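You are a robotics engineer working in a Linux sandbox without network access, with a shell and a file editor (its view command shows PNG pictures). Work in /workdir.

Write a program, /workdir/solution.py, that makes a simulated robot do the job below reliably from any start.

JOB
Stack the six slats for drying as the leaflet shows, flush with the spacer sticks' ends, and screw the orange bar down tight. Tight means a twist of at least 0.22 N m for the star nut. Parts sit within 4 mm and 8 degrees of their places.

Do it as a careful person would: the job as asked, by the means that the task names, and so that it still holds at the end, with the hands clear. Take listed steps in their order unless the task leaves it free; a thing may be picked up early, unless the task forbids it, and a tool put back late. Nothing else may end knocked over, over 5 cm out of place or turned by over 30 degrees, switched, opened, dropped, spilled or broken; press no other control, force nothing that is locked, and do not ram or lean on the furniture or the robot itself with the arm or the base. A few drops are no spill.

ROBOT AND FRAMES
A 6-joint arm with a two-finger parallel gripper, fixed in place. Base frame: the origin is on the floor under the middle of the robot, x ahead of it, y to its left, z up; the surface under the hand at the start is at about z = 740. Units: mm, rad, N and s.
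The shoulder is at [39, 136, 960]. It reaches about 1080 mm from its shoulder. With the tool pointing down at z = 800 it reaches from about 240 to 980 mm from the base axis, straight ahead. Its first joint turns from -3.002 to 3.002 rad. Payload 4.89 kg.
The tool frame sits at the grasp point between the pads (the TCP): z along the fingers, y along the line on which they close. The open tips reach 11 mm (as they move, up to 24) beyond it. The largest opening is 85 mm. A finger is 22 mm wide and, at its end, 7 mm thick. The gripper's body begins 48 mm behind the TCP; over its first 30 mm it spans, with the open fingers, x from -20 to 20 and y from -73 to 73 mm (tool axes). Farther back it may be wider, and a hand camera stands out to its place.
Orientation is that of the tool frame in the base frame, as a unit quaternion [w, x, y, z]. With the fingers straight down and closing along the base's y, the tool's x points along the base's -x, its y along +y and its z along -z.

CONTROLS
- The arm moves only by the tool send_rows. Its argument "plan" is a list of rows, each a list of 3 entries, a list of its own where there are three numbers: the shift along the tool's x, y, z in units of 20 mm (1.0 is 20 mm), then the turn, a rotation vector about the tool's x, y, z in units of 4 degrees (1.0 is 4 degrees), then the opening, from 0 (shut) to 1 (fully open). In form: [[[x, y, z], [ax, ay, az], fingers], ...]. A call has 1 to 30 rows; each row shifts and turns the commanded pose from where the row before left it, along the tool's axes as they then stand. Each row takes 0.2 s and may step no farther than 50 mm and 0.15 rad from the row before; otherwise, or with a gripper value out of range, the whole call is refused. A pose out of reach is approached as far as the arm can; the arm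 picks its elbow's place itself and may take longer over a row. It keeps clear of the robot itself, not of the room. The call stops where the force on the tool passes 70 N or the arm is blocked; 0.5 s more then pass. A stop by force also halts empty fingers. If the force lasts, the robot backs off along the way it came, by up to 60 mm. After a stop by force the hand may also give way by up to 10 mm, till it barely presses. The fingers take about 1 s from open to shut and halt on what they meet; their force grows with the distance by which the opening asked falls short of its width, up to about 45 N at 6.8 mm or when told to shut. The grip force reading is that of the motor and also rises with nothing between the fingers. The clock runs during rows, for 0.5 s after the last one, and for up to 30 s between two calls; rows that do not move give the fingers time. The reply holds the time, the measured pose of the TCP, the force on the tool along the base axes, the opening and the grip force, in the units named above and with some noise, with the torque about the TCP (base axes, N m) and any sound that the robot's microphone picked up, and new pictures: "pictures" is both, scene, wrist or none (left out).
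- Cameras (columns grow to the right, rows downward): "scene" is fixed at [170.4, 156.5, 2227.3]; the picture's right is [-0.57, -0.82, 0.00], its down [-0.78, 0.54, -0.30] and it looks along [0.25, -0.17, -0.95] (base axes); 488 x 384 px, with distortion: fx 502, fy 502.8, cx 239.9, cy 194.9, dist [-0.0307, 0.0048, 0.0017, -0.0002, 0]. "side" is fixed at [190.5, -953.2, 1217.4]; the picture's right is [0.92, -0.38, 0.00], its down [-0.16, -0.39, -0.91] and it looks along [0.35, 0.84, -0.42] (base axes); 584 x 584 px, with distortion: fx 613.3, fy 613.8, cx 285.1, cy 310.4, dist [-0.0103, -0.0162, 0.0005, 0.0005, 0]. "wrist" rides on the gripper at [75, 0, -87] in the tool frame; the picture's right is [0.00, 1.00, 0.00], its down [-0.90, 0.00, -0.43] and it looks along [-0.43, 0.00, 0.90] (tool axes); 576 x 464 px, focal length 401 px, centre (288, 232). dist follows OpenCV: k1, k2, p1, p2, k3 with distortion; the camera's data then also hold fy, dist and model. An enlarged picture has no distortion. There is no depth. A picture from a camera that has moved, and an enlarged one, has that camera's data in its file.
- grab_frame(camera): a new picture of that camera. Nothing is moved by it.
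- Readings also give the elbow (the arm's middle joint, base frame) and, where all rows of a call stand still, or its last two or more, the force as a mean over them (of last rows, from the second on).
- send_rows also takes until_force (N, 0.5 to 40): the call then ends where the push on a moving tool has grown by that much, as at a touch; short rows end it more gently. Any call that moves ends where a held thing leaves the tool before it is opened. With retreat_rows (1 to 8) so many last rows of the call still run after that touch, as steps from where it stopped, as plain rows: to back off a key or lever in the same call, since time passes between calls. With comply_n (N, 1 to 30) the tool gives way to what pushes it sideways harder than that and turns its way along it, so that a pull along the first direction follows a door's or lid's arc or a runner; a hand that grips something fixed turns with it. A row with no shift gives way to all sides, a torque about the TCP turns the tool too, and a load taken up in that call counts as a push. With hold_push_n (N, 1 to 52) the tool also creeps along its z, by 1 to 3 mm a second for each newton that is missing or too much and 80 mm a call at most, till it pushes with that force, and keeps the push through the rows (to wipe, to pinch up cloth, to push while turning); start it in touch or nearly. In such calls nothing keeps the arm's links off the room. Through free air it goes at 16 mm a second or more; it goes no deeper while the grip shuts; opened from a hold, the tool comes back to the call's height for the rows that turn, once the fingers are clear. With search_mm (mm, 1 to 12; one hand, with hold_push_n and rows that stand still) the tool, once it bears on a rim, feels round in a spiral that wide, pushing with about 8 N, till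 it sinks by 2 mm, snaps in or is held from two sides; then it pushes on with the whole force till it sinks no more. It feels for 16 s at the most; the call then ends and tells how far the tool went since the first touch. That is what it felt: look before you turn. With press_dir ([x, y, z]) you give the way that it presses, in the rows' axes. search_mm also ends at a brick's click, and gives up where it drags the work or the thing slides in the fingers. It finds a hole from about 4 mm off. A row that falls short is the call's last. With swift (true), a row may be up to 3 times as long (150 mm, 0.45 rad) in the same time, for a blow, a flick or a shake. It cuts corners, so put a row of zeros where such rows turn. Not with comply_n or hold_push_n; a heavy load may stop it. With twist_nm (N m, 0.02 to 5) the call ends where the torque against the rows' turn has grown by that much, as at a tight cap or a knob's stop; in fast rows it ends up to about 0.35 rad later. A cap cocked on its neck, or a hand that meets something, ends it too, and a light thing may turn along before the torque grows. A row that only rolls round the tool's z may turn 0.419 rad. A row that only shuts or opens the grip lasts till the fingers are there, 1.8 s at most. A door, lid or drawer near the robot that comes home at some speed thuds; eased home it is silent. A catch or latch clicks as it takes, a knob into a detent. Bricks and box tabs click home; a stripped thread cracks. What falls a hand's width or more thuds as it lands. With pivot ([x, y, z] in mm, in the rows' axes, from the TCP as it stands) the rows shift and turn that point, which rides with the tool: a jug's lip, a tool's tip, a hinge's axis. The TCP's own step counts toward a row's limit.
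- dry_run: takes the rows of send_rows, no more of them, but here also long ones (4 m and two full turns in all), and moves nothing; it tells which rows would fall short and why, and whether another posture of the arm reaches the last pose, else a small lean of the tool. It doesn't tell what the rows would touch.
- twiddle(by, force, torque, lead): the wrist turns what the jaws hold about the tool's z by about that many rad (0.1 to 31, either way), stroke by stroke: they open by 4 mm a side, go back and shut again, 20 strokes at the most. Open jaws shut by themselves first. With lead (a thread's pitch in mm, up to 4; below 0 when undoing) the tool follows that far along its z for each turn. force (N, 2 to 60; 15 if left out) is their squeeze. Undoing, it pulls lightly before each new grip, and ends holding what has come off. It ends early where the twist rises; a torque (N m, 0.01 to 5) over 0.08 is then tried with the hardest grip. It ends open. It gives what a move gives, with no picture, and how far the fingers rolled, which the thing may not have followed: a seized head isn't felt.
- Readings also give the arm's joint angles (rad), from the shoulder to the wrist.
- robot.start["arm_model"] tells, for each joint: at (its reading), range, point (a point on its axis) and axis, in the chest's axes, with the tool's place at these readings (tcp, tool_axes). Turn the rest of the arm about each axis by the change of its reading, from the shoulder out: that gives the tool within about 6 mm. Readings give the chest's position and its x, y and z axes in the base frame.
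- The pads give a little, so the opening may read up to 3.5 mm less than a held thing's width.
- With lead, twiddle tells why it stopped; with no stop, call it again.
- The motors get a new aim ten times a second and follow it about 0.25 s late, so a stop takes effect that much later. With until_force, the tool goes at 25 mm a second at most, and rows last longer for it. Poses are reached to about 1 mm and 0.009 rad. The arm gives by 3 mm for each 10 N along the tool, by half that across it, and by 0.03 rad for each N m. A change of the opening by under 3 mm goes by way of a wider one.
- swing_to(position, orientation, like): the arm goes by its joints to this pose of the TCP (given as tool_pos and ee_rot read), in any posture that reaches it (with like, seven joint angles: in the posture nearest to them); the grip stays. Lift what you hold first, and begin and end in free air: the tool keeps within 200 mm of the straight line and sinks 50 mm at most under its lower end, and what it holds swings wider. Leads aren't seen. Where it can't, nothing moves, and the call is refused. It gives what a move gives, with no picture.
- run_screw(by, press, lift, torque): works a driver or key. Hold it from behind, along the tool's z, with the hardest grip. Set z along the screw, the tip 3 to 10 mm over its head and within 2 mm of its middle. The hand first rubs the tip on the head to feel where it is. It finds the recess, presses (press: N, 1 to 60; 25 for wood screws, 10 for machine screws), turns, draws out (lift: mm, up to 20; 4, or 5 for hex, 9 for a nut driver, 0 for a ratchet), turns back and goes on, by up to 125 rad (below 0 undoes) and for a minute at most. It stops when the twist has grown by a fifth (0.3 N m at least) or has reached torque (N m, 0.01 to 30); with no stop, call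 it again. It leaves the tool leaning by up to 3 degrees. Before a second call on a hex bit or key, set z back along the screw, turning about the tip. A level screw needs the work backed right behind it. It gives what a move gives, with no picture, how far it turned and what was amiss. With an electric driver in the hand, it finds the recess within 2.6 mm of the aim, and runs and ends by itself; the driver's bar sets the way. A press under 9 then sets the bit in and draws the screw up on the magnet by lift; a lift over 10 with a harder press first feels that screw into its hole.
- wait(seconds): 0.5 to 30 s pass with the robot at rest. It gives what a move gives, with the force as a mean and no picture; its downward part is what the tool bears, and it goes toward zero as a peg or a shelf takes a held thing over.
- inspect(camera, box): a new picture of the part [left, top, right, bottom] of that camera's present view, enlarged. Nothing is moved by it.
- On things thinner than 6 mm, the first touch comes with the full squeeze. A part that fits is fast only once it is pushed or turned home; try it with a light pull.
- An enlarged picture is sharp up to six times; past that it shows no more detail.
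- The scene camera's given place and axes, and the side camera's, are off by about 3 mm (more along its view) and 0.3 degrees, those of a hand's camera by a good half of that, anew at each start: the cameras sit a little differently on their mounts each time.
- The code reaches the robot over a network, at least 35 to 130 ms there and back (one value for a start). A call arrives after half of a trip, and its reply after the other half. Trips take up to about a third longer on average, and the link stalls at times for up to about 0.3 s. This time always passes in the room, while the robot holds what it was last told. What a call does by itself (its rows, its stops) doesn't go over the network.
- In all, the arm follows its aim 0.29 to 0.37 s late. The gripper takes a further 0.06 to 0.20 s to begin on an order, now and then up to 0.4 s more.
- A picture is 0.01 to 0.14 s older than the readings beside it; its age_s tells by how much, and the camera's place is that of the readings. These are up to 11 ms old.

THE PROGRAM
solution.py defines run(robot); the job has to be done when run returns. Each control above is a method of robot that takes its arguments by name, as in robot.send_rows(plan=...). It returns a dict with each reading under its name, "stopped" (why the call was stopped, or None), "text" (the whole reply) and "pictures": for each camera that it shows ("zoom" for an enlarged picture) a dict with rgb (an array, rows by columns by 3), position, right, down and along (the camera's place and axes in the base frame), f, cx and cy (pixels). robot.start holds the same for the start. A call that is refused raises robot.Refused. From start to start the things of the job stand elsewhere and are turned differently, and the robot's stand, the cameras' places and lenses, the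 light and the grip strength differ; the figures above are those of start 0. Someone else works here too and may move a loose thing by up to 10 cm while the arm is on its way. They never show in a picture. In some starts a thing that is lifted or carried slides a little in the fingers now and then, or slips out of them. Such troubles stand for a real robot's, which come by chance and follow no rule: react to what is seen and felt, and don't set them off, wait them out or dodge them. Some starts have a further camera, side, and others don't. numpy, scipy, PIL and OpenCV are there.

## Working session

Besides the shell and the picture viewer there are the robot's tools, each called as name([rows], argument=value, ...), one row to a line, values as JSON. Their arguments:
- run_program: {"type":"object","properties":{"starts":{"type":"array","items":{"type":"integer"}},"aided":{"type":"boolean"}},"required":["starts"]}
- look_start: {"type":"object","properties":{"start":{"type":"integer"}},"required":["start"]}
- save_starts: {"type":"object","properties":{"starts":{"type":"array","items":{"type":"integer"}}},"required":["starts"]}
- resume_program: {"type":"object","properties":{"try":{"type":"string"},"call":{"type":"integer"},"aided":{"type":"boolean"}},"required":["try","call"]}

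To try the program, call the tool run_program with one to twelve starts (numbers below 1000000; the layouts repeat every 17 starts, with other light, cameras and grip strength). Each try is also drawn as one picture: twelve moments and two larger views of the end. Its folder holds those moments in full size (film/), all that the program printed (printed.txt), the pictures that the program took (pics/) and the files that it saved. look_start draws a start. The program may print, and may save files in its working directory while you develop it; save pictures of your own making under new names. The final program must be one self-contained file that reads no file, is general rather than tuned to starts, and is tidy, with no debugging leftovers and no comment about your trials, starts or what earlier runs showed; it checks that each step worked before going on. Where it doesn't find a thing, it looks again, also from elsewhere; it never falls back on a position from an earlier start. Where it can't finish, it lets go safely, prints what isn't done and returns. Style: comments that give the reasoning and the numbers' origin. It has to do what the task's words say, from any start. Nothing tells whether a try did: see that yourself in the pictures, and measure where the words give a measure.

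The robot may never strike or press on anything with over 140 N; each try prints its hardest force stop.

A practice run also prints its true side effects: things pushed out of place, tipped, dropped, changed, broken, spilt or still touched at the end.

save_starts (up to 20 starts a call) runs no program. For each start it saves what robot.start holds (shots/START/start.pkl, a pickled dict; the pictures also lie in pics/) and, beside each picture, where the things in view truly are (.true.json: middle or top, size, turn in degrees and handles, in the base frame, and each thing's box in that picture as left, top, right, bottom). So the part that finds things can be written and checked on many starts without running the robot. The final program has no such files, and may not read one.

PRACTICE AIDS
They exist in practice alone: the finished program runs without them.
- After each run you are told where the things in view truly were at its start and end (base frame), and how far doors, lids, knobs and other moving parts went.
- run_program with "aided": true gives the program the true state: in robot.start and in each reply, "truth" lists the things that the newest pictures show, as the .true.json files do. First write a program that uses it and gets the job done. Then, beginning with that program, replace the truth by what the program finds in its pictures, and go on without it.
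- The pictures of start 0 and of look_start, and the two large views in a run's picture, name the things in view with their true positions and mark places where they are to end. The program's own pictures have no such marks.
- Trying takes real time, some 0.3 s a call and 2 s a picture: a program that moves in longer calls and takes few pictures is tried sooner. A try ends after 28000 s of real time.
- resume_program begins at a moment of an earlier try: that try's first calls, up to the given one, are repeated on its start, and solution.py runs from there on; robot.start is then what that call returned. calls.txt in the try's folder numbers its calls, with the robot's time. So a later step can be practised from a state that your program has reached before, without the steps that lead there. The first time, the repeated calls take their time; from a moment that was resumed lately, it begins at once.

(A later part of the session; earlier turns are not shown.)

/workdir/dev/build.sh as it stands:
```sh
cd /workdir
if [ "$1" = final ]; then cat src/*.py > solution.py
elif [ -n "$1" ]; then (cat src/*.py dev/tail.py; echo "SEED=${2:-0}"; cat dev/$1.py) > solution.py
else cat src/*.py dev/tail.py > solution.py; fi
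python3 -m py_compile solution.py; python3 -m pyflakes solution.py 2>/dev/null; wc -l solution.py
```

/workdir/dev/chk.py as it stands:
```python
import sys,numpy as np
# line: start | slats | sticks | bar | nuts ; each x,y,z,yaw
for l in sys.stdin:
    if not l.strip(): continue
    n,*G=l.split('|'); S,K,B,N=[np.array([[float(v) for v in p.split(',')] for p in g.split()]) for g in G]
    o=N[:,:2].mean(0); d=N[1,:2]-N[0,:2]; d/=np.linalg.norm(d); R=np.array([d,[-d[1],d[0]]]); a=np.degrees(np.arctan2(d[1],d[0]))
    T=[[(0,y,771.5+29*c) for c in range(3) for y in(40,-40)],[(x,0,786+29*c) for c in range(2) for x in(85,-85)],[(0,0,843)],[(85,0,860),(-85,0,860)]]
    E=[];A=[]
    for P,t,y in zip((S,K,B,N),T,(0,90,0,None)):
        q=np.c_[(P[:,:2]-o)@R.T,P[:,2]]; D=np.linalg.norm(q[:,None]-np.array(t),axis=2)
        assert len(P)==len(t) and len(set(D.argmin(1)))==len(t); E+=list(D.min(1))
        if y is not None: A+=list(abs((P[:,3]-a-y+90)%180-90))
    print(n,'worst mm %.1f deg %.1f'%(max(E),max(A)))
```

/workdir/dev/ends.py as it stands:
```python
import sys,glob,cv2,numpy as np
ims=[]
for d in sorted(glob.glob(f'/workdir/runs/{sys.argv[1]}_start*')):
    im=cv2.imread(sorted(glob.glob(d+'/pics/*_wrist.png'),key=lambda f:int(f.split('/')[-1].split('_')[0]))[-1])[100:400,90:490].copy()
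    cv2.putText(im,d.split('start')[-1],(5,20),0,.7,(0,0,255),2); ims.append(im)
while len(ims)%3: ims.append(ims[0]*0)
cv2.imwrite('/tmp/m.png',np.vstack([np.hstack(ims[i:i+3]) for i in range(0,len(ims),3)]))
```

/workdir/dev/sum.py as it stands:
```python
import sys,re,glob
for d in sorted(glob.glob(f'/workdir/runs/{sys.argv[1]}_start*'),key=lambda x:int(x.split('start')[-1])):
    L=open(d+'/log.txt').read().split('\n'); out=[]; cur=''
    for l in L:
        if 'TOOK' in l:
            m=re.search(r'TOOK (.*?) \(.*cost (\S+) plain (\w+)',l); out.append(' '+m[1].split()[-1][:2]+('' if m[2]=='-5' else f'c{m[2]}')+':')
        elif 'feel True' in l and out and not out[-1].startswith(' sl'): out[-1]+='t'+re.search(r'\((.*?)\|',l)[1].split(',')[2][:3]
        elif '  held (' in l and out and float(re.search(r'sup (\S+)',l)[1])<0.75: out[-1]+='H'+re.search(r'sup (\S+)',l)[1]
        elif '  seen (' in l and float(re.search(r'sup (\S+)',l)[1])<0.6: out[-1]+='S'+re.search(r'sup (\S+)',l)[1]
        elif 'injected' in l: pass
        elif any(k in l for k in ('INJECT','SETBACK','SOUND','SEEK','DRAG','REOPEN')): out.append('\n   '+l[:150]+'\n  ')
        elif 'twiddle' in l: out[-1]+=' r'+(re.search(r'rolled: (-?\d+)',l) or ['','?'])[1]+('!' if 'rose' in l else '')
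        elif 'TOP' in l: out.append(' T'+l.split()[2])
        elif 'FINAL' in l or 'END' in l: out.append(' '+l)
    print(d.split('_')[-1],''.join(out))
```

View /tmp/m.png

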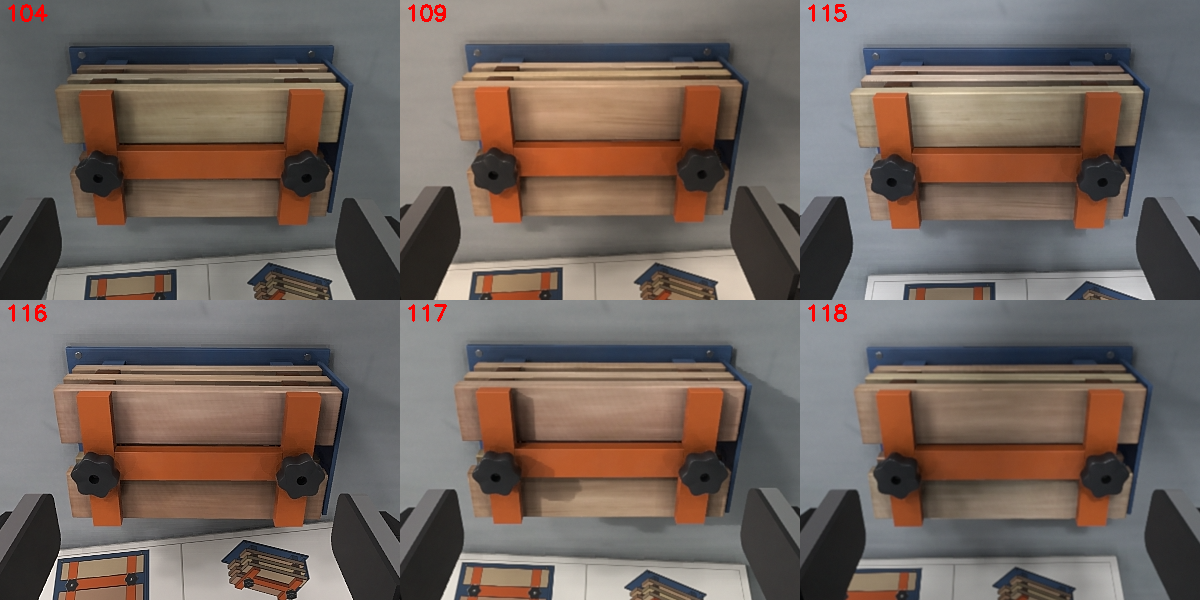

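run_program(starts=[119,120,122,123,124,127])

```text
start 119: the program ran to its end; ended at 1342 s after 470 calls; force stops 0; side effects: none; picture: runs/026_start119/film.png
truly, at the start (base frame, mm): fresh sawn slat middle [531.0, 185.0, 747.0], turned 3.0 degrees; fresh sawn slat middle [523.0, -253.0, 747.0], turned 2.0 degrees; spacer stick middle [697.0, 131.0, 747.0], turned -78.0 degrees; spacer stick middle [747.0, -308.0, 747.0], turned -139.0 degrees; fresh sawn slat middle [485.0, 264.0, 747.0], turned 3.0 degrees; fresh sawn slat middle [471.0, -335.0, 747.0], turned -6.0 degrees; spacer stick middle [851.0, 262.0, 747.0], turned 2.0 degrees; spacer stick middle [556.0, -190.0, 747.0], turned -4.0 degrees; fresh sawn slat middle [554.0, 380.0, 747.0], turned 5.0 degrees; fresh sawn slat middle [478.0, -472.0, 747.0], turned -20.0 degrees; press bar middle [446.0, -38.0, 746.0], turned -86.0 degrees; star nut middle [400.0, 111.0, 751.0], turned 38.0 degrees; star nut middle [427.0, -179.0, 751.0], turned 95.0 degrees
truly, at the end (base frame, mm): fresh sawn slat middle [560.0, -35.0, 800.0], turned -90.0 degrees; fresh sawn slat middle [640.0, -35.0, 800.0], turned -90.0 degrees; spacer stick middle [601.0, 49.0, 786.0], turned -180.0 degrees; spacer stick middle [600.0, -121.0, 786.0], turned -180.0 degrees; fresh sawn slat middle [560.0, -36.0, 771.0], turned -90.0 degrees; fresh sawn slat middle [641.0, -36.0, 829.0], turned -90.0 degrees; spacer stick middle [601.0, 49.0, 815.0], turned 0.0 degrees; spacer stick middle [600.0, -120.0, 814.0], turned 0.0 degrees; fresh sawn slat middle [560.0, -36.0, 829.0], turned -90.0 degrees; fresh sawn slat middle [640.0, -36.0, 771.0], turned -90.0 degrees; press bar middle [600.0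, -35.0, 842.0], turned -90.0 degrees; star nut middle [600.0, -120.0, 859.0], turned -11.0 degrees; star nut middle [600.0, 50.0, 860.0], turned 92.0 degrees
truly, parts that move: workshop door lever turns from 0 (shut) to 40 (open) degrees: -0 at the start, -0 to -0 on the way, -0 at the end; brown mailer left inner wall turns from 90 (shut) to 0 (open) degrees: 0 at the start, 0 to 0 on the way, 0 at the end; brown mailer left wall top turns from 90 (shut) to 0 (open) degrees: 0 at the start, 0 to 0 on the way, 0 at the end; brown mailer left outer wall turns from 90 (shut) to 0 (open) degrees: 0 at the start, 0 to 0 on the way, 0 at the end; brown mailer left front ear turns from 90 (shut) to 0 (open) degrees: -0 at the start, -0 to -0 on the way, -0 at the end
Trying again: the fingers did not close on the slat.
Done: the slats are stacked and both star nuts are tight.

start 120: the program ran to its end; ended at 1519 s after 530 calls; force stops 0; side effects: none; picture: runs/026_start120/film.png
truly, at the start (base frame, mm): fresh sawn slat middle [136.0, 688.0, 747.0], turned 43.0 degrees; fresh sawn slat middle [444.0, 379.0, 747.0], turned 47.0 degrees; spacer stick middle [295.0, 906.0, 747.0], turned 129.0 degrees; spacer stick middle [747.0, 442.0, 747.0], turned 110.0 degrees; fresh sawn slat middle [87.0, 766.0, 747.0], turned 52.0 degrees; fresh sawn slat middle [503.0, 330.0, 747.0], turned 46.0 degrees; spacer stick middle [235.0, 849.0, 747.0], turned 131.0 degrees; spacer stick middle [638.0, 490.0, 747.0], turned 57.0 degrees; fresh sawn slat middle [7.0, 824.0, 747.0], turned -128.0 degrees; fresh sawn slat middle [614.0, 228.0, 747.0], turned -95.0 degrees; press bar middle [292.0, 439.0, 746.0], turned -41.0 degrees; star nut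 middle [186.0, 644.0, 751.0], turned 59.0 degrees; star nut middle [424.0, 730.0, 751.0], turned 45.0 degrees
truly, at the end (base frame, mm): fresh sawn slat middle [405.0, 640.0, 829.0], turned 135.0 degrees; fresh sawn slat middle [407.0, 640.0, 800.0], turned 135.0 degrees; spacer stick middle [438.0, 552.0, 814.0], turned 46.0 degrees; spacer stick middle [318.0, 673.0, 786.0], turned 45.0 degrees; fresh sawn slat middle [407.0, 639.0, 771.0], turned 135.0 degrees; fresh sawn slat middle [350.0, 583.0, 800.0], turned 135.0 degrees; spacer stick middle [439.0, 552.0, 786.0], turned 45.0 degrees; spacer stick middle [318.0, 672.0, 815.0], turned 46.0 degrees; fresh sawn slat middle [350.0, 583.0, 829.0], turned -45.0 degrees; fresh sawn slat middle [351.0, 584.0, 771.0], turned -45.0 degrees; press bar middle [378.0, 611.0, 842.0], turned 135.0 degrees; star nut middle [318.0, 672.0, 859.0], turned 32.0 degrees; star nut middle [438.0, 552.0, 859.0], turned 23.0 degrees
truly, parts that move: workshop door lever turns from 0 (shut) to 40 (open) degrees: -0 at the start, -0 to -0 on the way, -0 at the end; brown mailer left inner wall turns from 90 (shut) to 0 (open) degrees: 0 at the start, 0 to 0 on the way, 0 at the end; brown mailer left wall top turns from 90 (shut) to 0 (open) degrees: 0 at the start, 0 to 0 on the way, 0 at the end; brown mailer left outer wall turns from 90 (shut) to 0 (open) degrees: 0 at the start, 0 to 0 on the way, 0 at the end; brown mailer left lid wing turns from 90 (shut) to 0 (open) degrees: 0 at the start, 0 to 0 on the way, 0 at the end; brown mailer left front ear turns from 90 (shut) to 0 (open) degrees: -0 at the start, -0 to -0 on the way, -0 at the end
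Trying again: the star nut is not where it was.
Done: the slats are stacked and both star nuts are tight.

start 122: the program ran to its end; ended at 1335 s after 474 calls; force stops 0; side effects: none; picture: runs/026_start122/film.png
truly, at the start (base frame, mm): fresh sawn slat middle [336.0, 598.0, 747.0], turned 46.0 degrees; fresh sawn slat middle [633.0, 279.0, 747.0], turned 44.0 degrees; spacer stick middle [495.0, 671.0, 747.0], turned -134.0 degrees; spacer stick middle [772.0, 445.0, 747.0], turned -27.0 degrees; fresh sawn slat middle [265.0, 628.0, 747.0], turned 42.0 degrees; fresh sawn slat middle [691.0, 221.0, 747.0], turned 46.0 degrees; spacer stick middle [411.0, 833.0, 747.0], turned 135.0 degrees; spacer stick middle [891.0, 459.0, 747.0], turned -22.0 degrees; fresh sawn slat middle [236.0, 737.0, 747.0], turned 48.0 degrees; fresh sawn slat middle [765.0, 156.0, 747.0], turned 44.0 degrees; press bar middle [411.0, 392.0, 746.0], turned -50.0 degrees; star nut middle [369.0, 762.0, 751.0], turned -45.0 degrees; star nut middle [601.0, 345.0, 751.0], turned 74.0 degrees; workshop door lever middle [-130.0, 538.0, 1021.0], turned to -0.0 degrees (shut 0.0, open 40.0)
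truly, at the end (base frame, mm): fresh sawn slat middle [526.0, 477.0, 829.0], turned -45.0 degrees; fresh sawn slat middle [527.0, 477.0, 800.0], turned -45.0 degrees; spacer stick middle [615.0, 445.0, 786.0], turned -135.0 degrees; spacer stick middle [496.0, 566.0, 786.0], turned 45.0 degrees; fresh sawn slat middle [583.0, 533.0, 800.0], turned -45.0 degrees; fresh sawn slat middle [583.0, 534.0, 829.0], turned -45.0 degrees; spacer stick middle [495.0, 566.0, 814.0], turned -135.0 degrees; spacer stick middle [615.0, 445.0, 815.0], turned 45.0 degrees; fresh sawn slat middle [528.0, 477.0, 771.0], turned -45.0 degrees; fresh sawn slat middle [584.0, 534.0, 771.0], turned -45.0 degrees; press bar middle [555.0, 506.0, 842.0], turned 135.0 degrees; star nut middle [495.0, 566.0, 859.0], turned -101.0 degrees; star nut middle [615.0, 446.0, 859.0], turned -67.0 degrees
truly, parts that move: workshop door lever turns from 0 (shut) to 40 (open) degrees: -0 at the start, -0 to -0 on the way, -0 at the end; brown mailer left inner wall turns from 90 (shut) to 0 (open) degrees: 0 at the start, 0 to 0 on the way, 0 at the end; brown mailer left wall top turns from 90 (shut) to 0 (open) degrees: 0 at the start, 0 to 0 on the way, 0 at the end; brown mailer left outer wall turns from 90 (shut) to 0 (open) degrees: 0 at the start, 0 to 0 on the way, 0 at the end; brown mailer left front ear turns from 90 (shut) to 0 (open) degrees: -0 at the start, -0 to -0 on the way, -0 at the end
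Trying again: stopped in row 11: the held thing left the tool.
Done: the slats are stacked and both star nuts are tight.

start 123: the program ran to its end; ended at 1925 s after 679 calls; force stops 0; side effects: none; picture: runs/026_start123/film.png
truly, at the start (base frame, mm): fresh sawn slat middle [329.0, 513.0, 747.0], turned 46.0 degrees; fresh sawn slat middle [601.0, 181.0, 747.0], turned -127.0 degrees; spacer stick middle [413.0, 737.0, 747.0], turned -23.0 degrees; spacer stick middle [668.0, 481.0, 747.0], turned 114.0 degrees; fresh sawn slat middle [243.0, 555.0, 747.0], turned 47.0 degrees; fresh sawn slat middle [706.0, 152.0, 747.0], turned 48.0 degrees; spacer stick middle [474.0, 653.0, 747.0], turned 48.0 degrees; spacer stick middle [897.0, 327.0, 747.0], turned -2.0 degrees; fresh sawn slat middle [202.0, 620.0, 747.0], turned 44.0 degrees; fresh sawn slat middle [896.0, 72.0, 747.0], turned 25.0 degrees; press bar middle [418.0, 318.0, 746.0], turned -43.0 degrees; star nut middle [402.0, 493.0, 751.0], turned -148.0 degrees; star nut middle [671.0, 342.0, 751.0], turned -107.0 degrees
truly, at the end (base frame, mm): fresh sawn slat middle [527.0, 406.0, 800.0], turned -45.0 degrees; fresh sawn slat middle [527.0, 407.0, 771.0], turned 135.0 degrees; spacer stick middle [495.0, 495.0, 786.0], turned 45.0 degrees; spacer stick middle [494.0, 495.0, 815.0], turned 45.0 degrees; fresh sawn slat middle [583.0, 463.0, 800.0], turned -45.0 degrees; fresh sawn slat middle [527.0, 406.0, 829.0], turned -45.0 degrees; spacer stick middle [616.0, 375.0, 786.0], turned 45.0 degrees; spacer stick middle [615.0, 375.0, 814.0], turned -135.0 degrees; fresh sawn slat middle [584.0, 464.0, 829.0], turned -45.0 degrees; fresh sawn slat middle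 [584.0, 463.0, 771.0], turned -45.0 degrees; press bar middle [555.0, 436.0, 842.0], turned -45.0 degrees; star nut middle [615.0, 375.0, 859.0], turned -51.0 degrees; star nut middle [495.0, 495.0, 860.0], turned -76.0 degrees; leaflet middle [764.0, 631.0, 873.0], turned -47.0 degrees
truly, parts that move: workshop door lever turns from 0 (shut) to 40 (open) degrees: -0 at the start, -0 to -0 on the way, -0 at the end; brown mailer left inner wall turns from 90 (shut) to 0 (open) degrees: 0 at the start, 0 to 0 on the way, 0 at the end; brown mailer left wall top turns from 90 (shut) to 0 (open) degrees: 0 at the start, 0 to 0 on the way, 0 at the end; brown mailer left back ear turns from 90 (shut) to 0 (open) degrees: 0 at the start, 0 to 0 on the way, 0 at the end; brown mailer left front ear turns from 90 (shut) to 0 (open) degrees: -0 at the start, -0 to -0 on the way, -0 at the end
Trying again: stopped in row 8: the held thing left the tool.
Trying again: the slat did not reach the end wall.
Trying again: stopped in row 12: the held thing left the tool.
Trying again: the arm fell short of its aim.
Done: the slats are stacked and both star nuts are tight.

start 124: the program ran to its end; ended at 1385 s after 525 calls; force stops 0; side effects: none; picture: runs/026_start124/film.png
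truly, at the start (base frame, mm): fresh sawn slat middle [373.0, 482.0, 747.0], turned 43.0 degrees; fresh sawn slat middle [683.0, 234.0, 747.0], turned 31.0 degrees; spacer stick middle [439.0, 659.0, 747.0], turned -34.0 degrees; spacer stick middle [992.0, 394.0, 747.0], turned 140.0 degrees; fresh sawn slat middle [285.0, 528.0, 747.0], turned -132.0 degrees; fresh sawn slat middle [721.0, 110.0, 747.0], turned 44.0 degrees; spacer stick middle [520.0, 784.0, 747.0], turned -93.0 degrees; spacer stick middle [925.0, 163.0, 747.0], turned -128.0 degrees; fresh sawn slat middle [248.0, 593.0, 747.0], turned 44.0 degrees; fresh sawn slat middle [816.0, -41.0, 747.0], turned 150.0 degrees; press bar middle [461.0, 290.0, 746.0], turned -46.0 degrees; star nut middle [180.0, 636.0, 751.0], turned -65.0 degrees; star nut middle [540.0, 104.0, 751.0], turned -47.0 degrees
truly, at the end (base frame, mm): fresh sawn slat middle [620.0, 428.0, 800.0], turned -45.0 degrees; fresh sawn slat middle [563.0, 371.0, 771.0], turned -45.0 degrees; spacer stick middle [531.0, 460.0, 786.0], turned 45.0 degrees; spacer stick middle [650.0, 339.0, 814.0], turned -135.0 degrees; fresh sawn slat middle [618.0, 428.0, 829.0], turned 135.0 degrees; fresh sawn slat middle [563.0, 371.0, 829.0], turned -45.0 degrees; spacer stick middle [530.0, 459.0, 815.0], turned -135.0 degrees; spacer stick middle [650.0, 339.0, 786.0], turned -136.0 degrees; fresh sawn slat middle [563.0, 372.0, 800.0], turned -45.0 degrees; fresh sawn slat middle [620.0, 426.0, 771.0], turned 135.0 degrees; press bar middle [590.0, 399.0, 842.0], turned -45.0 degrees; star nut middle [650.0, 340.0, 859.0], turned -69.0 degrees; star nut middle [530.0, 460.0, 859.0], turned -97.0 degrees; leaflet middle [750.0, 611.0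, 873.0], turned -49.0 degrees
truly, parts that move: workshop door lever turns from 0 (shut) to 40 (open) degrees: -0 at the start, -0 to -0 on the way, -0 at the end; brown mailer left inner wall turns from 90 (shut) to 0 (open) degrees: 0 at the start, 0 to 0 on the way, 0 at the end; brown mailer left wall top turns from 90 (shut) to 0 (open) degrees: 0 at the start, 0 to 0 on the way, 0 at the end; brown mailer left outer wall turns from 90 (shut) to 0 (open) degrees: 0 at the start, 0 to 0 on the way, 0 at the end; brown mailer left lid wing turns from 90 (shut) to 0 (open) degrees: 0 at the start, 0 to 0 on the way, 0 at the end
Done: the slats are stacked and both star nuts are tight.

start 127: the program ran to its end; ended at 1597 s after 574 calls; force stops 0; side effects: none; picture: runs/026_start127/film.png
truly, at the start (base frame, mm): fresh sawn slat middle [328.0, 413.0, 747.0], turned 52.0 degrees; fresh sawn slat middle [645.0, 140.0, 747.0], turned 43.0 degrees; spacer stick middle [501.0, 564.0, 747.0], turned 43.0 degrees; spacer stick middle [906.0, 186.0, 747.0], turned -171.0 degrees; fresh sawn slat middle [306.0, 526.0, 747.0], turned 40.0 degrees; fresh sawn slat middle [691.0, 80.0, 747.0], turned 46.0 degrees; spacer stick middle [439.0, 739.0, 747.0], turned 26.0 degrees; spacer stick middle [913.0, 364.0, 747.0], turned -123.0 degrees; fresh sawn slat middle [228.0, 566.0, 747.0], turned 43.0 degrees; fresh sawn slat middle [821.0, -57.0, 747.0], turned 10.0 degrees; press bar middle [434.0, 254.0, 746.0], turned -54.0 degrees; star nut middle [213.0, 668.0, 751.0], turned -43.0 degrees; star nut middle [662.0, 419.0, 751.0], turned -38.0 degrees
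truly, at the end (base frame, mm): fresh sawn slat middle [583.0, 391.0, 771.0], turned -45.0 degrees; fresh sawn slat middle [527.0, 335.0, 771.0], turned -45.0 degrees; spacer stick middle [495.0, 424.0, 786.0], turned 45.0 degrees; spacer stick middle [616.0, 304.0, 786.0], turned -135.0 degrees; fresh sawn slat middle [526.0, 335.0, 829.0], turned -45.0 degrees; fresh sawn slat middle [582.0, 393.0, 800.0], turned -45.0 degrees; spacer stick middle [495.0, 424.0, 815.0], turned 45.0 degrees; spacer stick middle [615.0, 304.0, 814.0], turned 45.0 degrees; fresh sawn slat middle [583.0, 393.0, 829.0], turned -45.0 degrees; fresh sawn slat middle [528.0, 337.0, 800.0], turned -45.0 degrees; press bar middle [555.0, 364.0, 842.0], turned 135.0 degrees; star nut middle [615.0, 304.0, 859.0], turned -60.0 degrees; star nut middle [495.0, 424.0, 860.0], turned -14.0 degrees; leaflet middle [727.0, 595.0, 873.0], turned -44.0 degrees
truly, parts that move: workshop door lever turns from 0 (shut) to 40 (open) degrees: -0 at the start, -0 to -0 on the way, -0 at the end; brown mailer left inner wall turns from 90 (shut) to 0 (open) degrees: 0 at the start, 0 to 0 on the way, 0 at the end; brown mailer left wall top turns from 90 (shut) to 0 (open) degrees: 0 at the start, 0 to 0 on the way, 0 at the end; brown mailer left outer wall turns from 90 (shut) to 0 (open) degrees: 0 at the start, 0 to 0 on the way, 0 at the end; brown mailer left front ear turns from 90 (shut) to 0 (open) degrees: -0 at the start, -0 to -0 on the way, -0 at the end
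Trying again: the slat is not where it was.
Trying again: stopped in row 10: the held thing left the tool.
Trying again: stopped in row 11: the held thing left the tool.
Done: the slats are stacked and both star nuts are tight.
```

```bash
cd /workdir; python3 dev/ends.py 026
```

```text
(no output)
```

View /tmp/m.png

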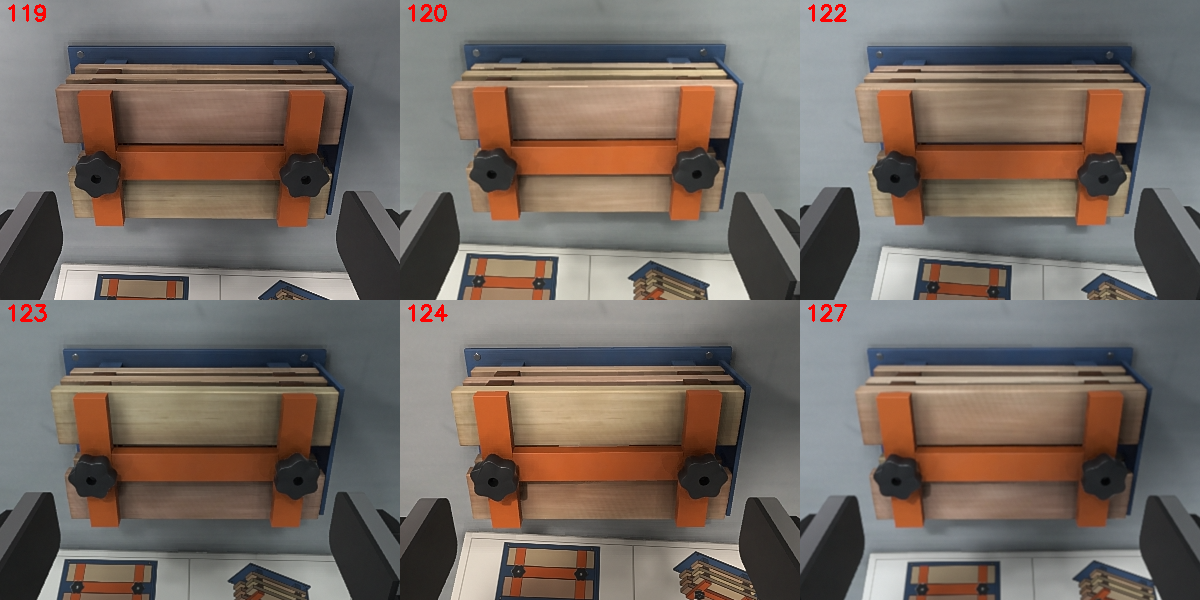

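```bash
cd /workdir; python3 dev/chk.py <<'E' | tee -a dev/unaided.txt
119|560,-35,800,-90 640,-35,800,-90 560,-36,771,-90 641,-36,829,-90 560,-36,829,-90 640,-36,771,-90|601,49,786,-180 600,-121,786,-180 601,49,815,0 600,-120,814,0|600,-35,842,-90|600,-120,859,0 600,50,860,0
120|405,640,829,135 407,640,800,135 407,639,771,135 350,583,800,135 350,583,829,-45 351,584,771,-45|438,552,814,46 318,673,786,45 439,552,786,45 318,672,815,46|378,611,842,135|318,672,859,0 438,552,859,0
122|526,477,829,-45 527,477,800,-45 583,533,800,-45 583,534,829,-45 528,477,771,-45 584,534,771,-45|615,445,786,-135 496,566,786,45 495,566,814,-135 615,445,815,45|555,506,842,135|495,566,859,0 615,446,859,0
123|527,406,800,-45 527,407,771,135 583,463,800,-45 527,406,829,-45 584,464,829,-45 584,463,771,-45|495,495,786,45 494,495,815,45 616,375,786,45 615,375,814,-135|555,436,842,-45|615,375,859,0 495,495,860,0
124|620,428,800,-45 563,371,771,-45 618,428,829,135 563,371,829,-45 563,372,800,-45 620,426,771,135|531,460,786,45 650,339,814,-135 530,459,815,-135 650,339,786,-136|590,399,842,-45|650,340,859,0 530,460,859,0
127|583,391,771,-45 527,335,771,-45 526,335,829,-45 582,393,800,-45 583,393,829,-45 528,337,800,-45|495,424,786,45 616,304,786,-135 495,424,815,45 615,304,814,45|555,364,842,135|615,304,859,0 495,424,860,0
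E
python3 - <<'E'
import json,glob
for f in glob.glob('/workdir/shots/8/**/*.true.json',recursive=True):
    d=json.load(open(f)); d=d if isinstance(d,list) else d.get('things',d)
    print(f,[ (t.get('centre'),t.get('yaw')) for t in d if 'leaf' in t['name']])
E
```

```text
119 worst mm 1.5 deg 0.0
120 worst mm 1.6 deg 1.0
122 worst mm 1.6 deg 0.0
123 worst mm 1.4 deg 0.0
124 worst mm 2.9 deg 1.0
127 worst mm 1.9 deg 0.0
/workdir/shots/8/pics/000_wrist.true.json []
/workdir/shots/8/pics/000_side.true.json []
/workdir/shots/8/pics/000_scene.true.json []
```

View /workdir/runs/026_start127/film.png

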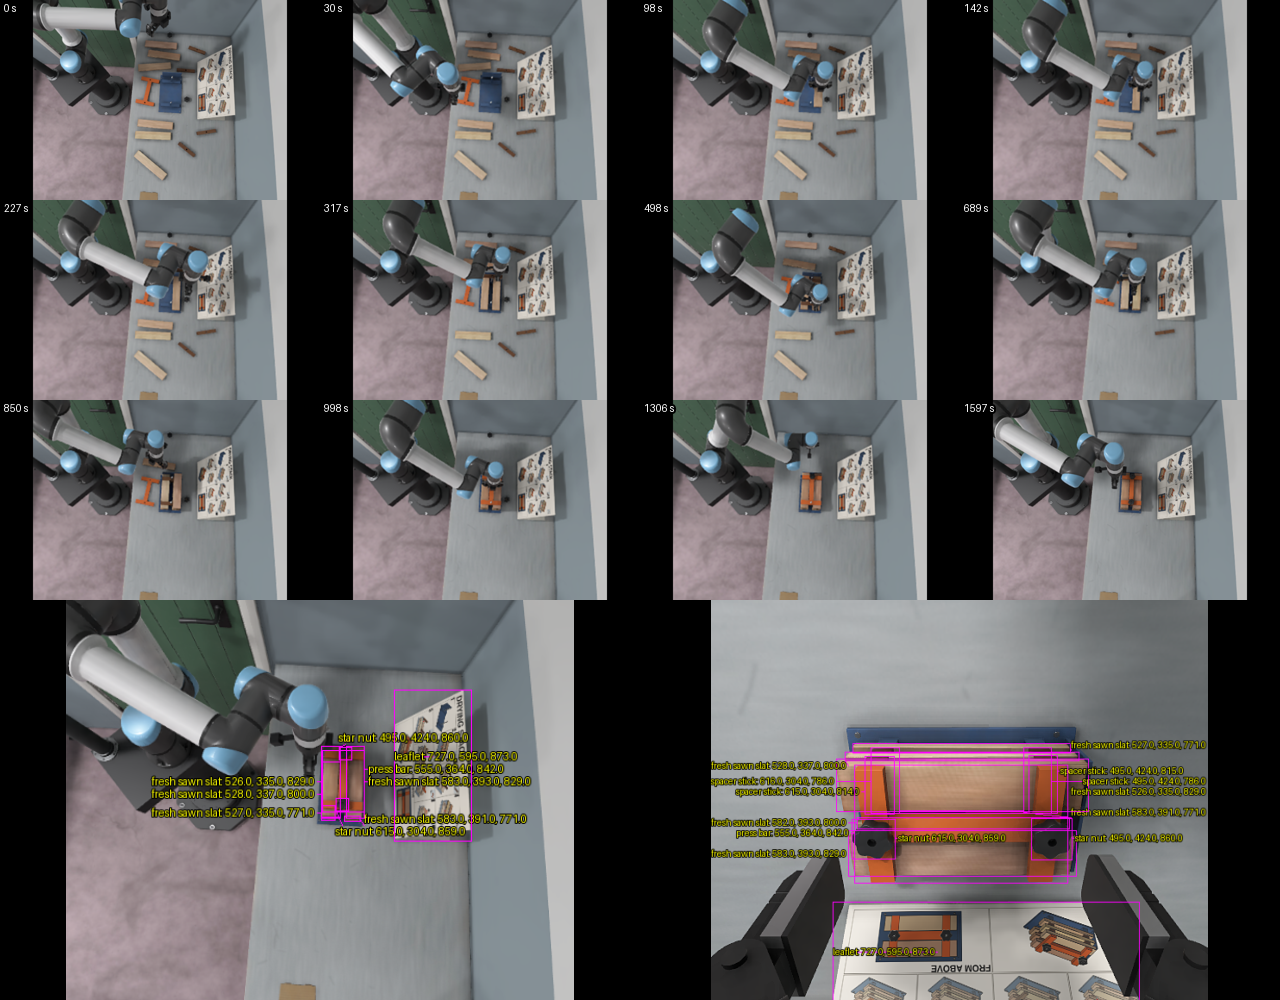

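View /workdir/runs/026_start123/film.png

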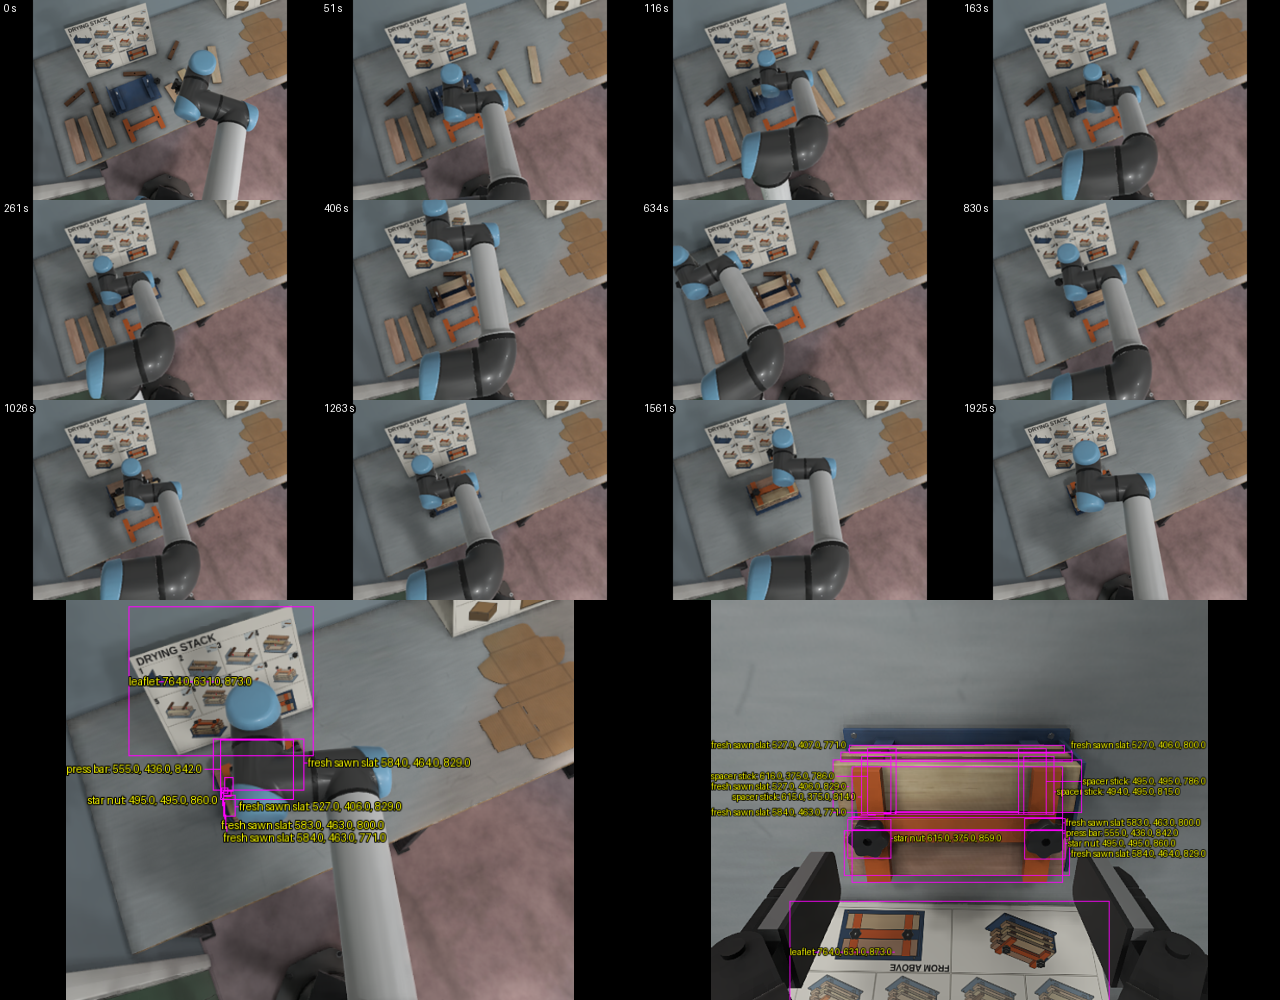

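```bash
cd /workdir; python3 - <<'E'
import pickle,glob
for d in sorted(glob.glob('/workdir/runs/0[12]*_start*/rec.pkl')):
    n=int(d.split('/')[-2][:3])
    if n<16: continue
    try: rec=pickle.load(open(d,'rb'))
    except Exception as e: continue
    seq=[]
    for i,(_,_,r) in enumerate(rec):
        for t in r.get('truth') or []:
            if t['name']=='leaflet':
                c=tuple(t['centre'][:2])
                if not seq or abs(c[0]-seq[-1][1][0])+abs(c[1]-seq[-1][1][1])>1.5: seq.append((i,c,t.get('yaw')))
    if len(seq)>1 or int(d.split('start')[-1].split('/')[0])%17==8: print(d.split('/')[-2],seq)
E
```

```text
017_start25 [(2, (727.0, 595.0), -44.0)]
018_start8 [(2, (727.0, 595.0), -44.0)]
024_start42 [(2, (727.0, 595.0), -44.0), (238, (724.0, 598.0), -45.0)]
```

```bash
cd /workdir; sh dev/build.sh
```

```text
1976 solution.py
```

run_program(starts=[123,124], aided=true)

```text
start 123: the program ran to its end; ended at 1365 s after 484 calls; force stops 0; side effects: none; picture: runs/027_start123/film.png
truly, at the start (base frame, mm): fresh sawn slat middle [329.0, 513.0, 747.0], turned 46.0 degrees; fresh sawn slat middle [601.0, 181.0, 747.0], turned -127.0 degrees; spacer stick middle [413.0, 737.0, 747.0], turned -23.0 degrees; spacer stick middle [668.0, 481.0, 747.0], turned 114.0 degrees; fresh sawn slat middle [243.0, 555.0, 747.0], turned 47.0 degrees; fresh sawn slat middle [706.0, 152.0, 747.0], turned 48.0 degrees; spacer stick middle [474.0, 653.0, 747.0], turned 48.0 degrees; spacer stick middle [897.0, 327.0, 747.0], turned -2.0 degrees; fresh sawn slat middle [202.0, 620.0, 747.0], turned 44.0 degrees; fresh sawn slat middle [896.0, 72.0, 747.0], turned 25.0 degrees; press bar middle [418.0, 318.0, 746.0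], turned -43.0 degrees; star nut middle [402.0, 493.0, 751.0], turned -148.0 degrees; star nut middle [671.0, 342.0, 751.0], turned -107.0 degrees
truly, at the end (base frame, mm): fresh sawn slat middle [584.0, 464.0, 829.0], turned -45.0 degrees; fresh sawn slat middle [527.0, 407.0, 771.0], turned 135.0 degrees; spacer stick middle [495.0, 495.0, 786.0], turned 45.0 degrees; spacer stick middle [495.0, 495.0, 815.0], turned 45.0 degrees; fresh sawn slat middle [526.0, 407.0, 800.0], turned -45.0 degrees; fresh sawn slat middle [527.0, 407.0, 829.0], turned -45.0 degrees; spacer stick middle [616.0, 375.0, 786.0], turned 45.0 degrees; spacer stick middle [615.0, 376.0, 814.0], turned -135.0 degrees; fresh sawn slat middle [584.0, 463.0, 800.0], turned -45.0 degrees; fresh sawn slat middle [583.0, 463.0, 771.0], turned -45.0 degrees; press bar middle [555.0, 436.0, 842.0], turned -45.0 degrees; star nut middle [615.0, 375.0, 859.0], turned 167.0 degrees; star nut middle [495.0, 495.0, 860.0], turned -84.0 degrees; leaflet middle [764.0, 631.0, 873.0], turned -47.0 degrees
truly, parts that move: workshop door lever turns from 0 (shut) to 40 (open) degrees: -0 at the start, -0 to -0 on the way, -0 at the end; brown mailer left inner wall turns from 90 (shut) to 0 (open) degrees: 0 at the start, 0 to 0 on the way, 0 at the end; brown mailer left wall top turns from 90 (shut) to 0 (open) degrees: 0 at the start, 0 to 0 on the way, 0 at the end; brown mailer left back ear turns from 90 (shut) to 0 (open) degrees: 0 at the start, 0 to 0 on the way, 0 at the end; brown mailer left front ear turns from 90 (shut) to 0 (open) degrees: -0 at the start, -0 to -0 on the way, -0 at the end
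Trying again: stopped in row 11: the held thing left the tool.
Done: the slats are stacked and both star nuts are tight.

start 124: the program ran to its end; ended at 1482 s after 569 calls; force stops 0; side effects: none; picture: runs/027_start124/film.png
truly, at the start (base frame, mm): fresh sawn slat middle [373.0, 482.0, 747.0], turned 43.0 degrees; fresh sawn slat middle [683.0, 234.0, 747.0], turned 31.0 degrees; spacer stick middle [439.0, 659.0, 747.0], turned -34.0 degrees; spacer stick middle [992.0, 394.0, 747.0], turned 140.0 degrees; fresh sawn slat middle [285.0, 528.0, 747.0], turned -132.0 degrees; fresh sawn slat middle [721.0, 110.0, 747.0], turned 44.0 degrees; spacer stick middle [520.0, 784.0, 747.0], turned -93.0 degrees; spacer stick middle [925.0, 163.0, 747.0], turned -128.0 degrees; fresh sawn slat middle [248.0, 593.0, 747.0], turned 44.0 degrees; fresh sawn slat middle [816.0, -41.0, 747.0], turned 150.0 degrees; press bar middle [461.0, 290.0, 746.0], turned -46.0 degrees; star nut middle [180.0, 636.0, 751.0], turned -65.0 degrees; star nut middle [540.0, 104.0, 751.0], turned -47.0 degrees
truly, at the end (base frame, mm): fresh sawn slat middle [564.0, 371.0, 771.0], turned -45.0 degrees; fresh sawn slat middle [619.0, 428.0, 771.0], turned -45.0 degrees; spacer stick middle [531.0, 460.0, 786.0], turned 45.0 degrees; spacer stick middle [651.0, 340.0, 814.0], turned -135.0 degrees; fresh sawn slat middle [563.0, 370.0, 829.0], turned 135.0 degrees; fresh sawn slat middle [619.0, 427.0, 829.0], turned -45.0 degrees; spacer stick middle [531.0, 459.0, 815.0], turned -135.0 degrees; spacer stick middle [650.0, 340.0, 786.0], turned -135.0 degrees; fresh sawn slat middle [561.0, 370.0, 800.0], turned -45.0 degrees; fresh sawn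 slat middle [618.0, 427.0, 800.0], turned 135.0 degrees; press bar middle [591.0, 400.0, 842.0], turned -45.0 degrees; star nut middle [650.0, 340.0, 859.0], turned -69.0 degrees; star nut middle [530.0, 460.0, 859.0], turned -93.0 degrees; leaflet middle [750.0, 611.0, 873.0], turned -49.0 degrees
truly, parts that move: workshop door lever turns from 0 (shut) to 40 (open) degrees: -0 at the start, -0 to -0 on the way, -0 at the end; brown mailer left inner wall turns from 90 (shut) to 0 (open) degrees: 0 at the start, 0 to 0 on the way, 0 at the end; brown mailer left wall top turns from 90 (shut) to 0 (open) degrees: 0 at the start, 0 to 0 on the way, 0 at the end; brown mailer left lid wing turns from 90 (shut) to 0 (open) degrees: 0 at the start, 0 to 0 on the way, 0 at the end; brown mailer left outer wall turns from 90 (shut) to 0 (open) degrees: 0 at the start, 0 to 0 on the way, 0 at the end; brown mailer left front ear turns from 90 (shut) to 0 (open) degrees: -0 at the start, -0 to -0 on the way, -0 at the end
Trying again: the slat is not where it was.
Done: the slats are stacked and both star nuts are tight.
```

```bash
cd /workdir; cp dev/final_v1.py solution.py; python3 dev/sum.py 027
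```

```text
start123  sl: sl: st: st:t779 sl: sl: st:t808 st:t839t808 sl:
   [551] SETBACK in place stopped in row 11: the held thing left the tool call 259 (276.6,-80.5,911.2|[-118.8  134.9   -0. ])
   sl: sl: ba:t839t837t836 T0.1 T-0.0 nuc38:t740 nu:t865 r17 r15 r4! nuc38:t740 nu:t855 r18 r15 r4! r0! T-0.0 r0! T-0.5 [1365] END [1365] FINAL n 13 xy,z,yaw [1.3 1.  0. ]
start124 
   [105] SEEK star nut True (173.9,-244.6,740.0|[ 0.   0.  -1.9]) 0.95 truth-est [-0.6  0.5 -0. ] yaw -0.1 tilt 0 call 34
   sl: sl: st:t839 st:t779 sl: sl:H0.71 stc38:t746 st:t839t808S0.55 stc100:t740 st:t839t836t808 sl:
   [764] SETBACK in take the slat is not where it was call 375 (-376.3,-94.6,940.6|[127.7 126.7  -0.1])
   sl: ba:t839t839t836t837 T0.2 T0.1 nu:H0.68t862 r17 r15 r5! nuc70:t740 nu:t863 r18 r15 r3! r0! T-0.3 r0! T-0.3 [1482] END [1482] FINAL n 13 xy,z,yaw [2.1 1.  0. ]
```

```bash
cd /workdir/runs/026_start123; python3 - <<'E'
import glob,cv2,numpy as np,json
F=sorted(glob.glob('pics/*_wrist.png'),key=lambda f:int(f.split('/')[-1].split('_')[0])); print(len(F))
F=F[28:128]
ims=[]
for f in F:
    im=cv2.resize(cv2.imread(f),(180,145),interpolation=cv2.INTER_AREA); cv2.putText(im,f[5:8],(3,14),0,.5,(0,0,255),1); ims.append(im)
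while len(ims)%10: ims.append(ims[0]*0)
cv2.imwrite('/tmp/m.png',np.vstack([np.hstack(ims[i:i+10]) for i in range(0,len(ims),10)]))
E
```

```text
139
```

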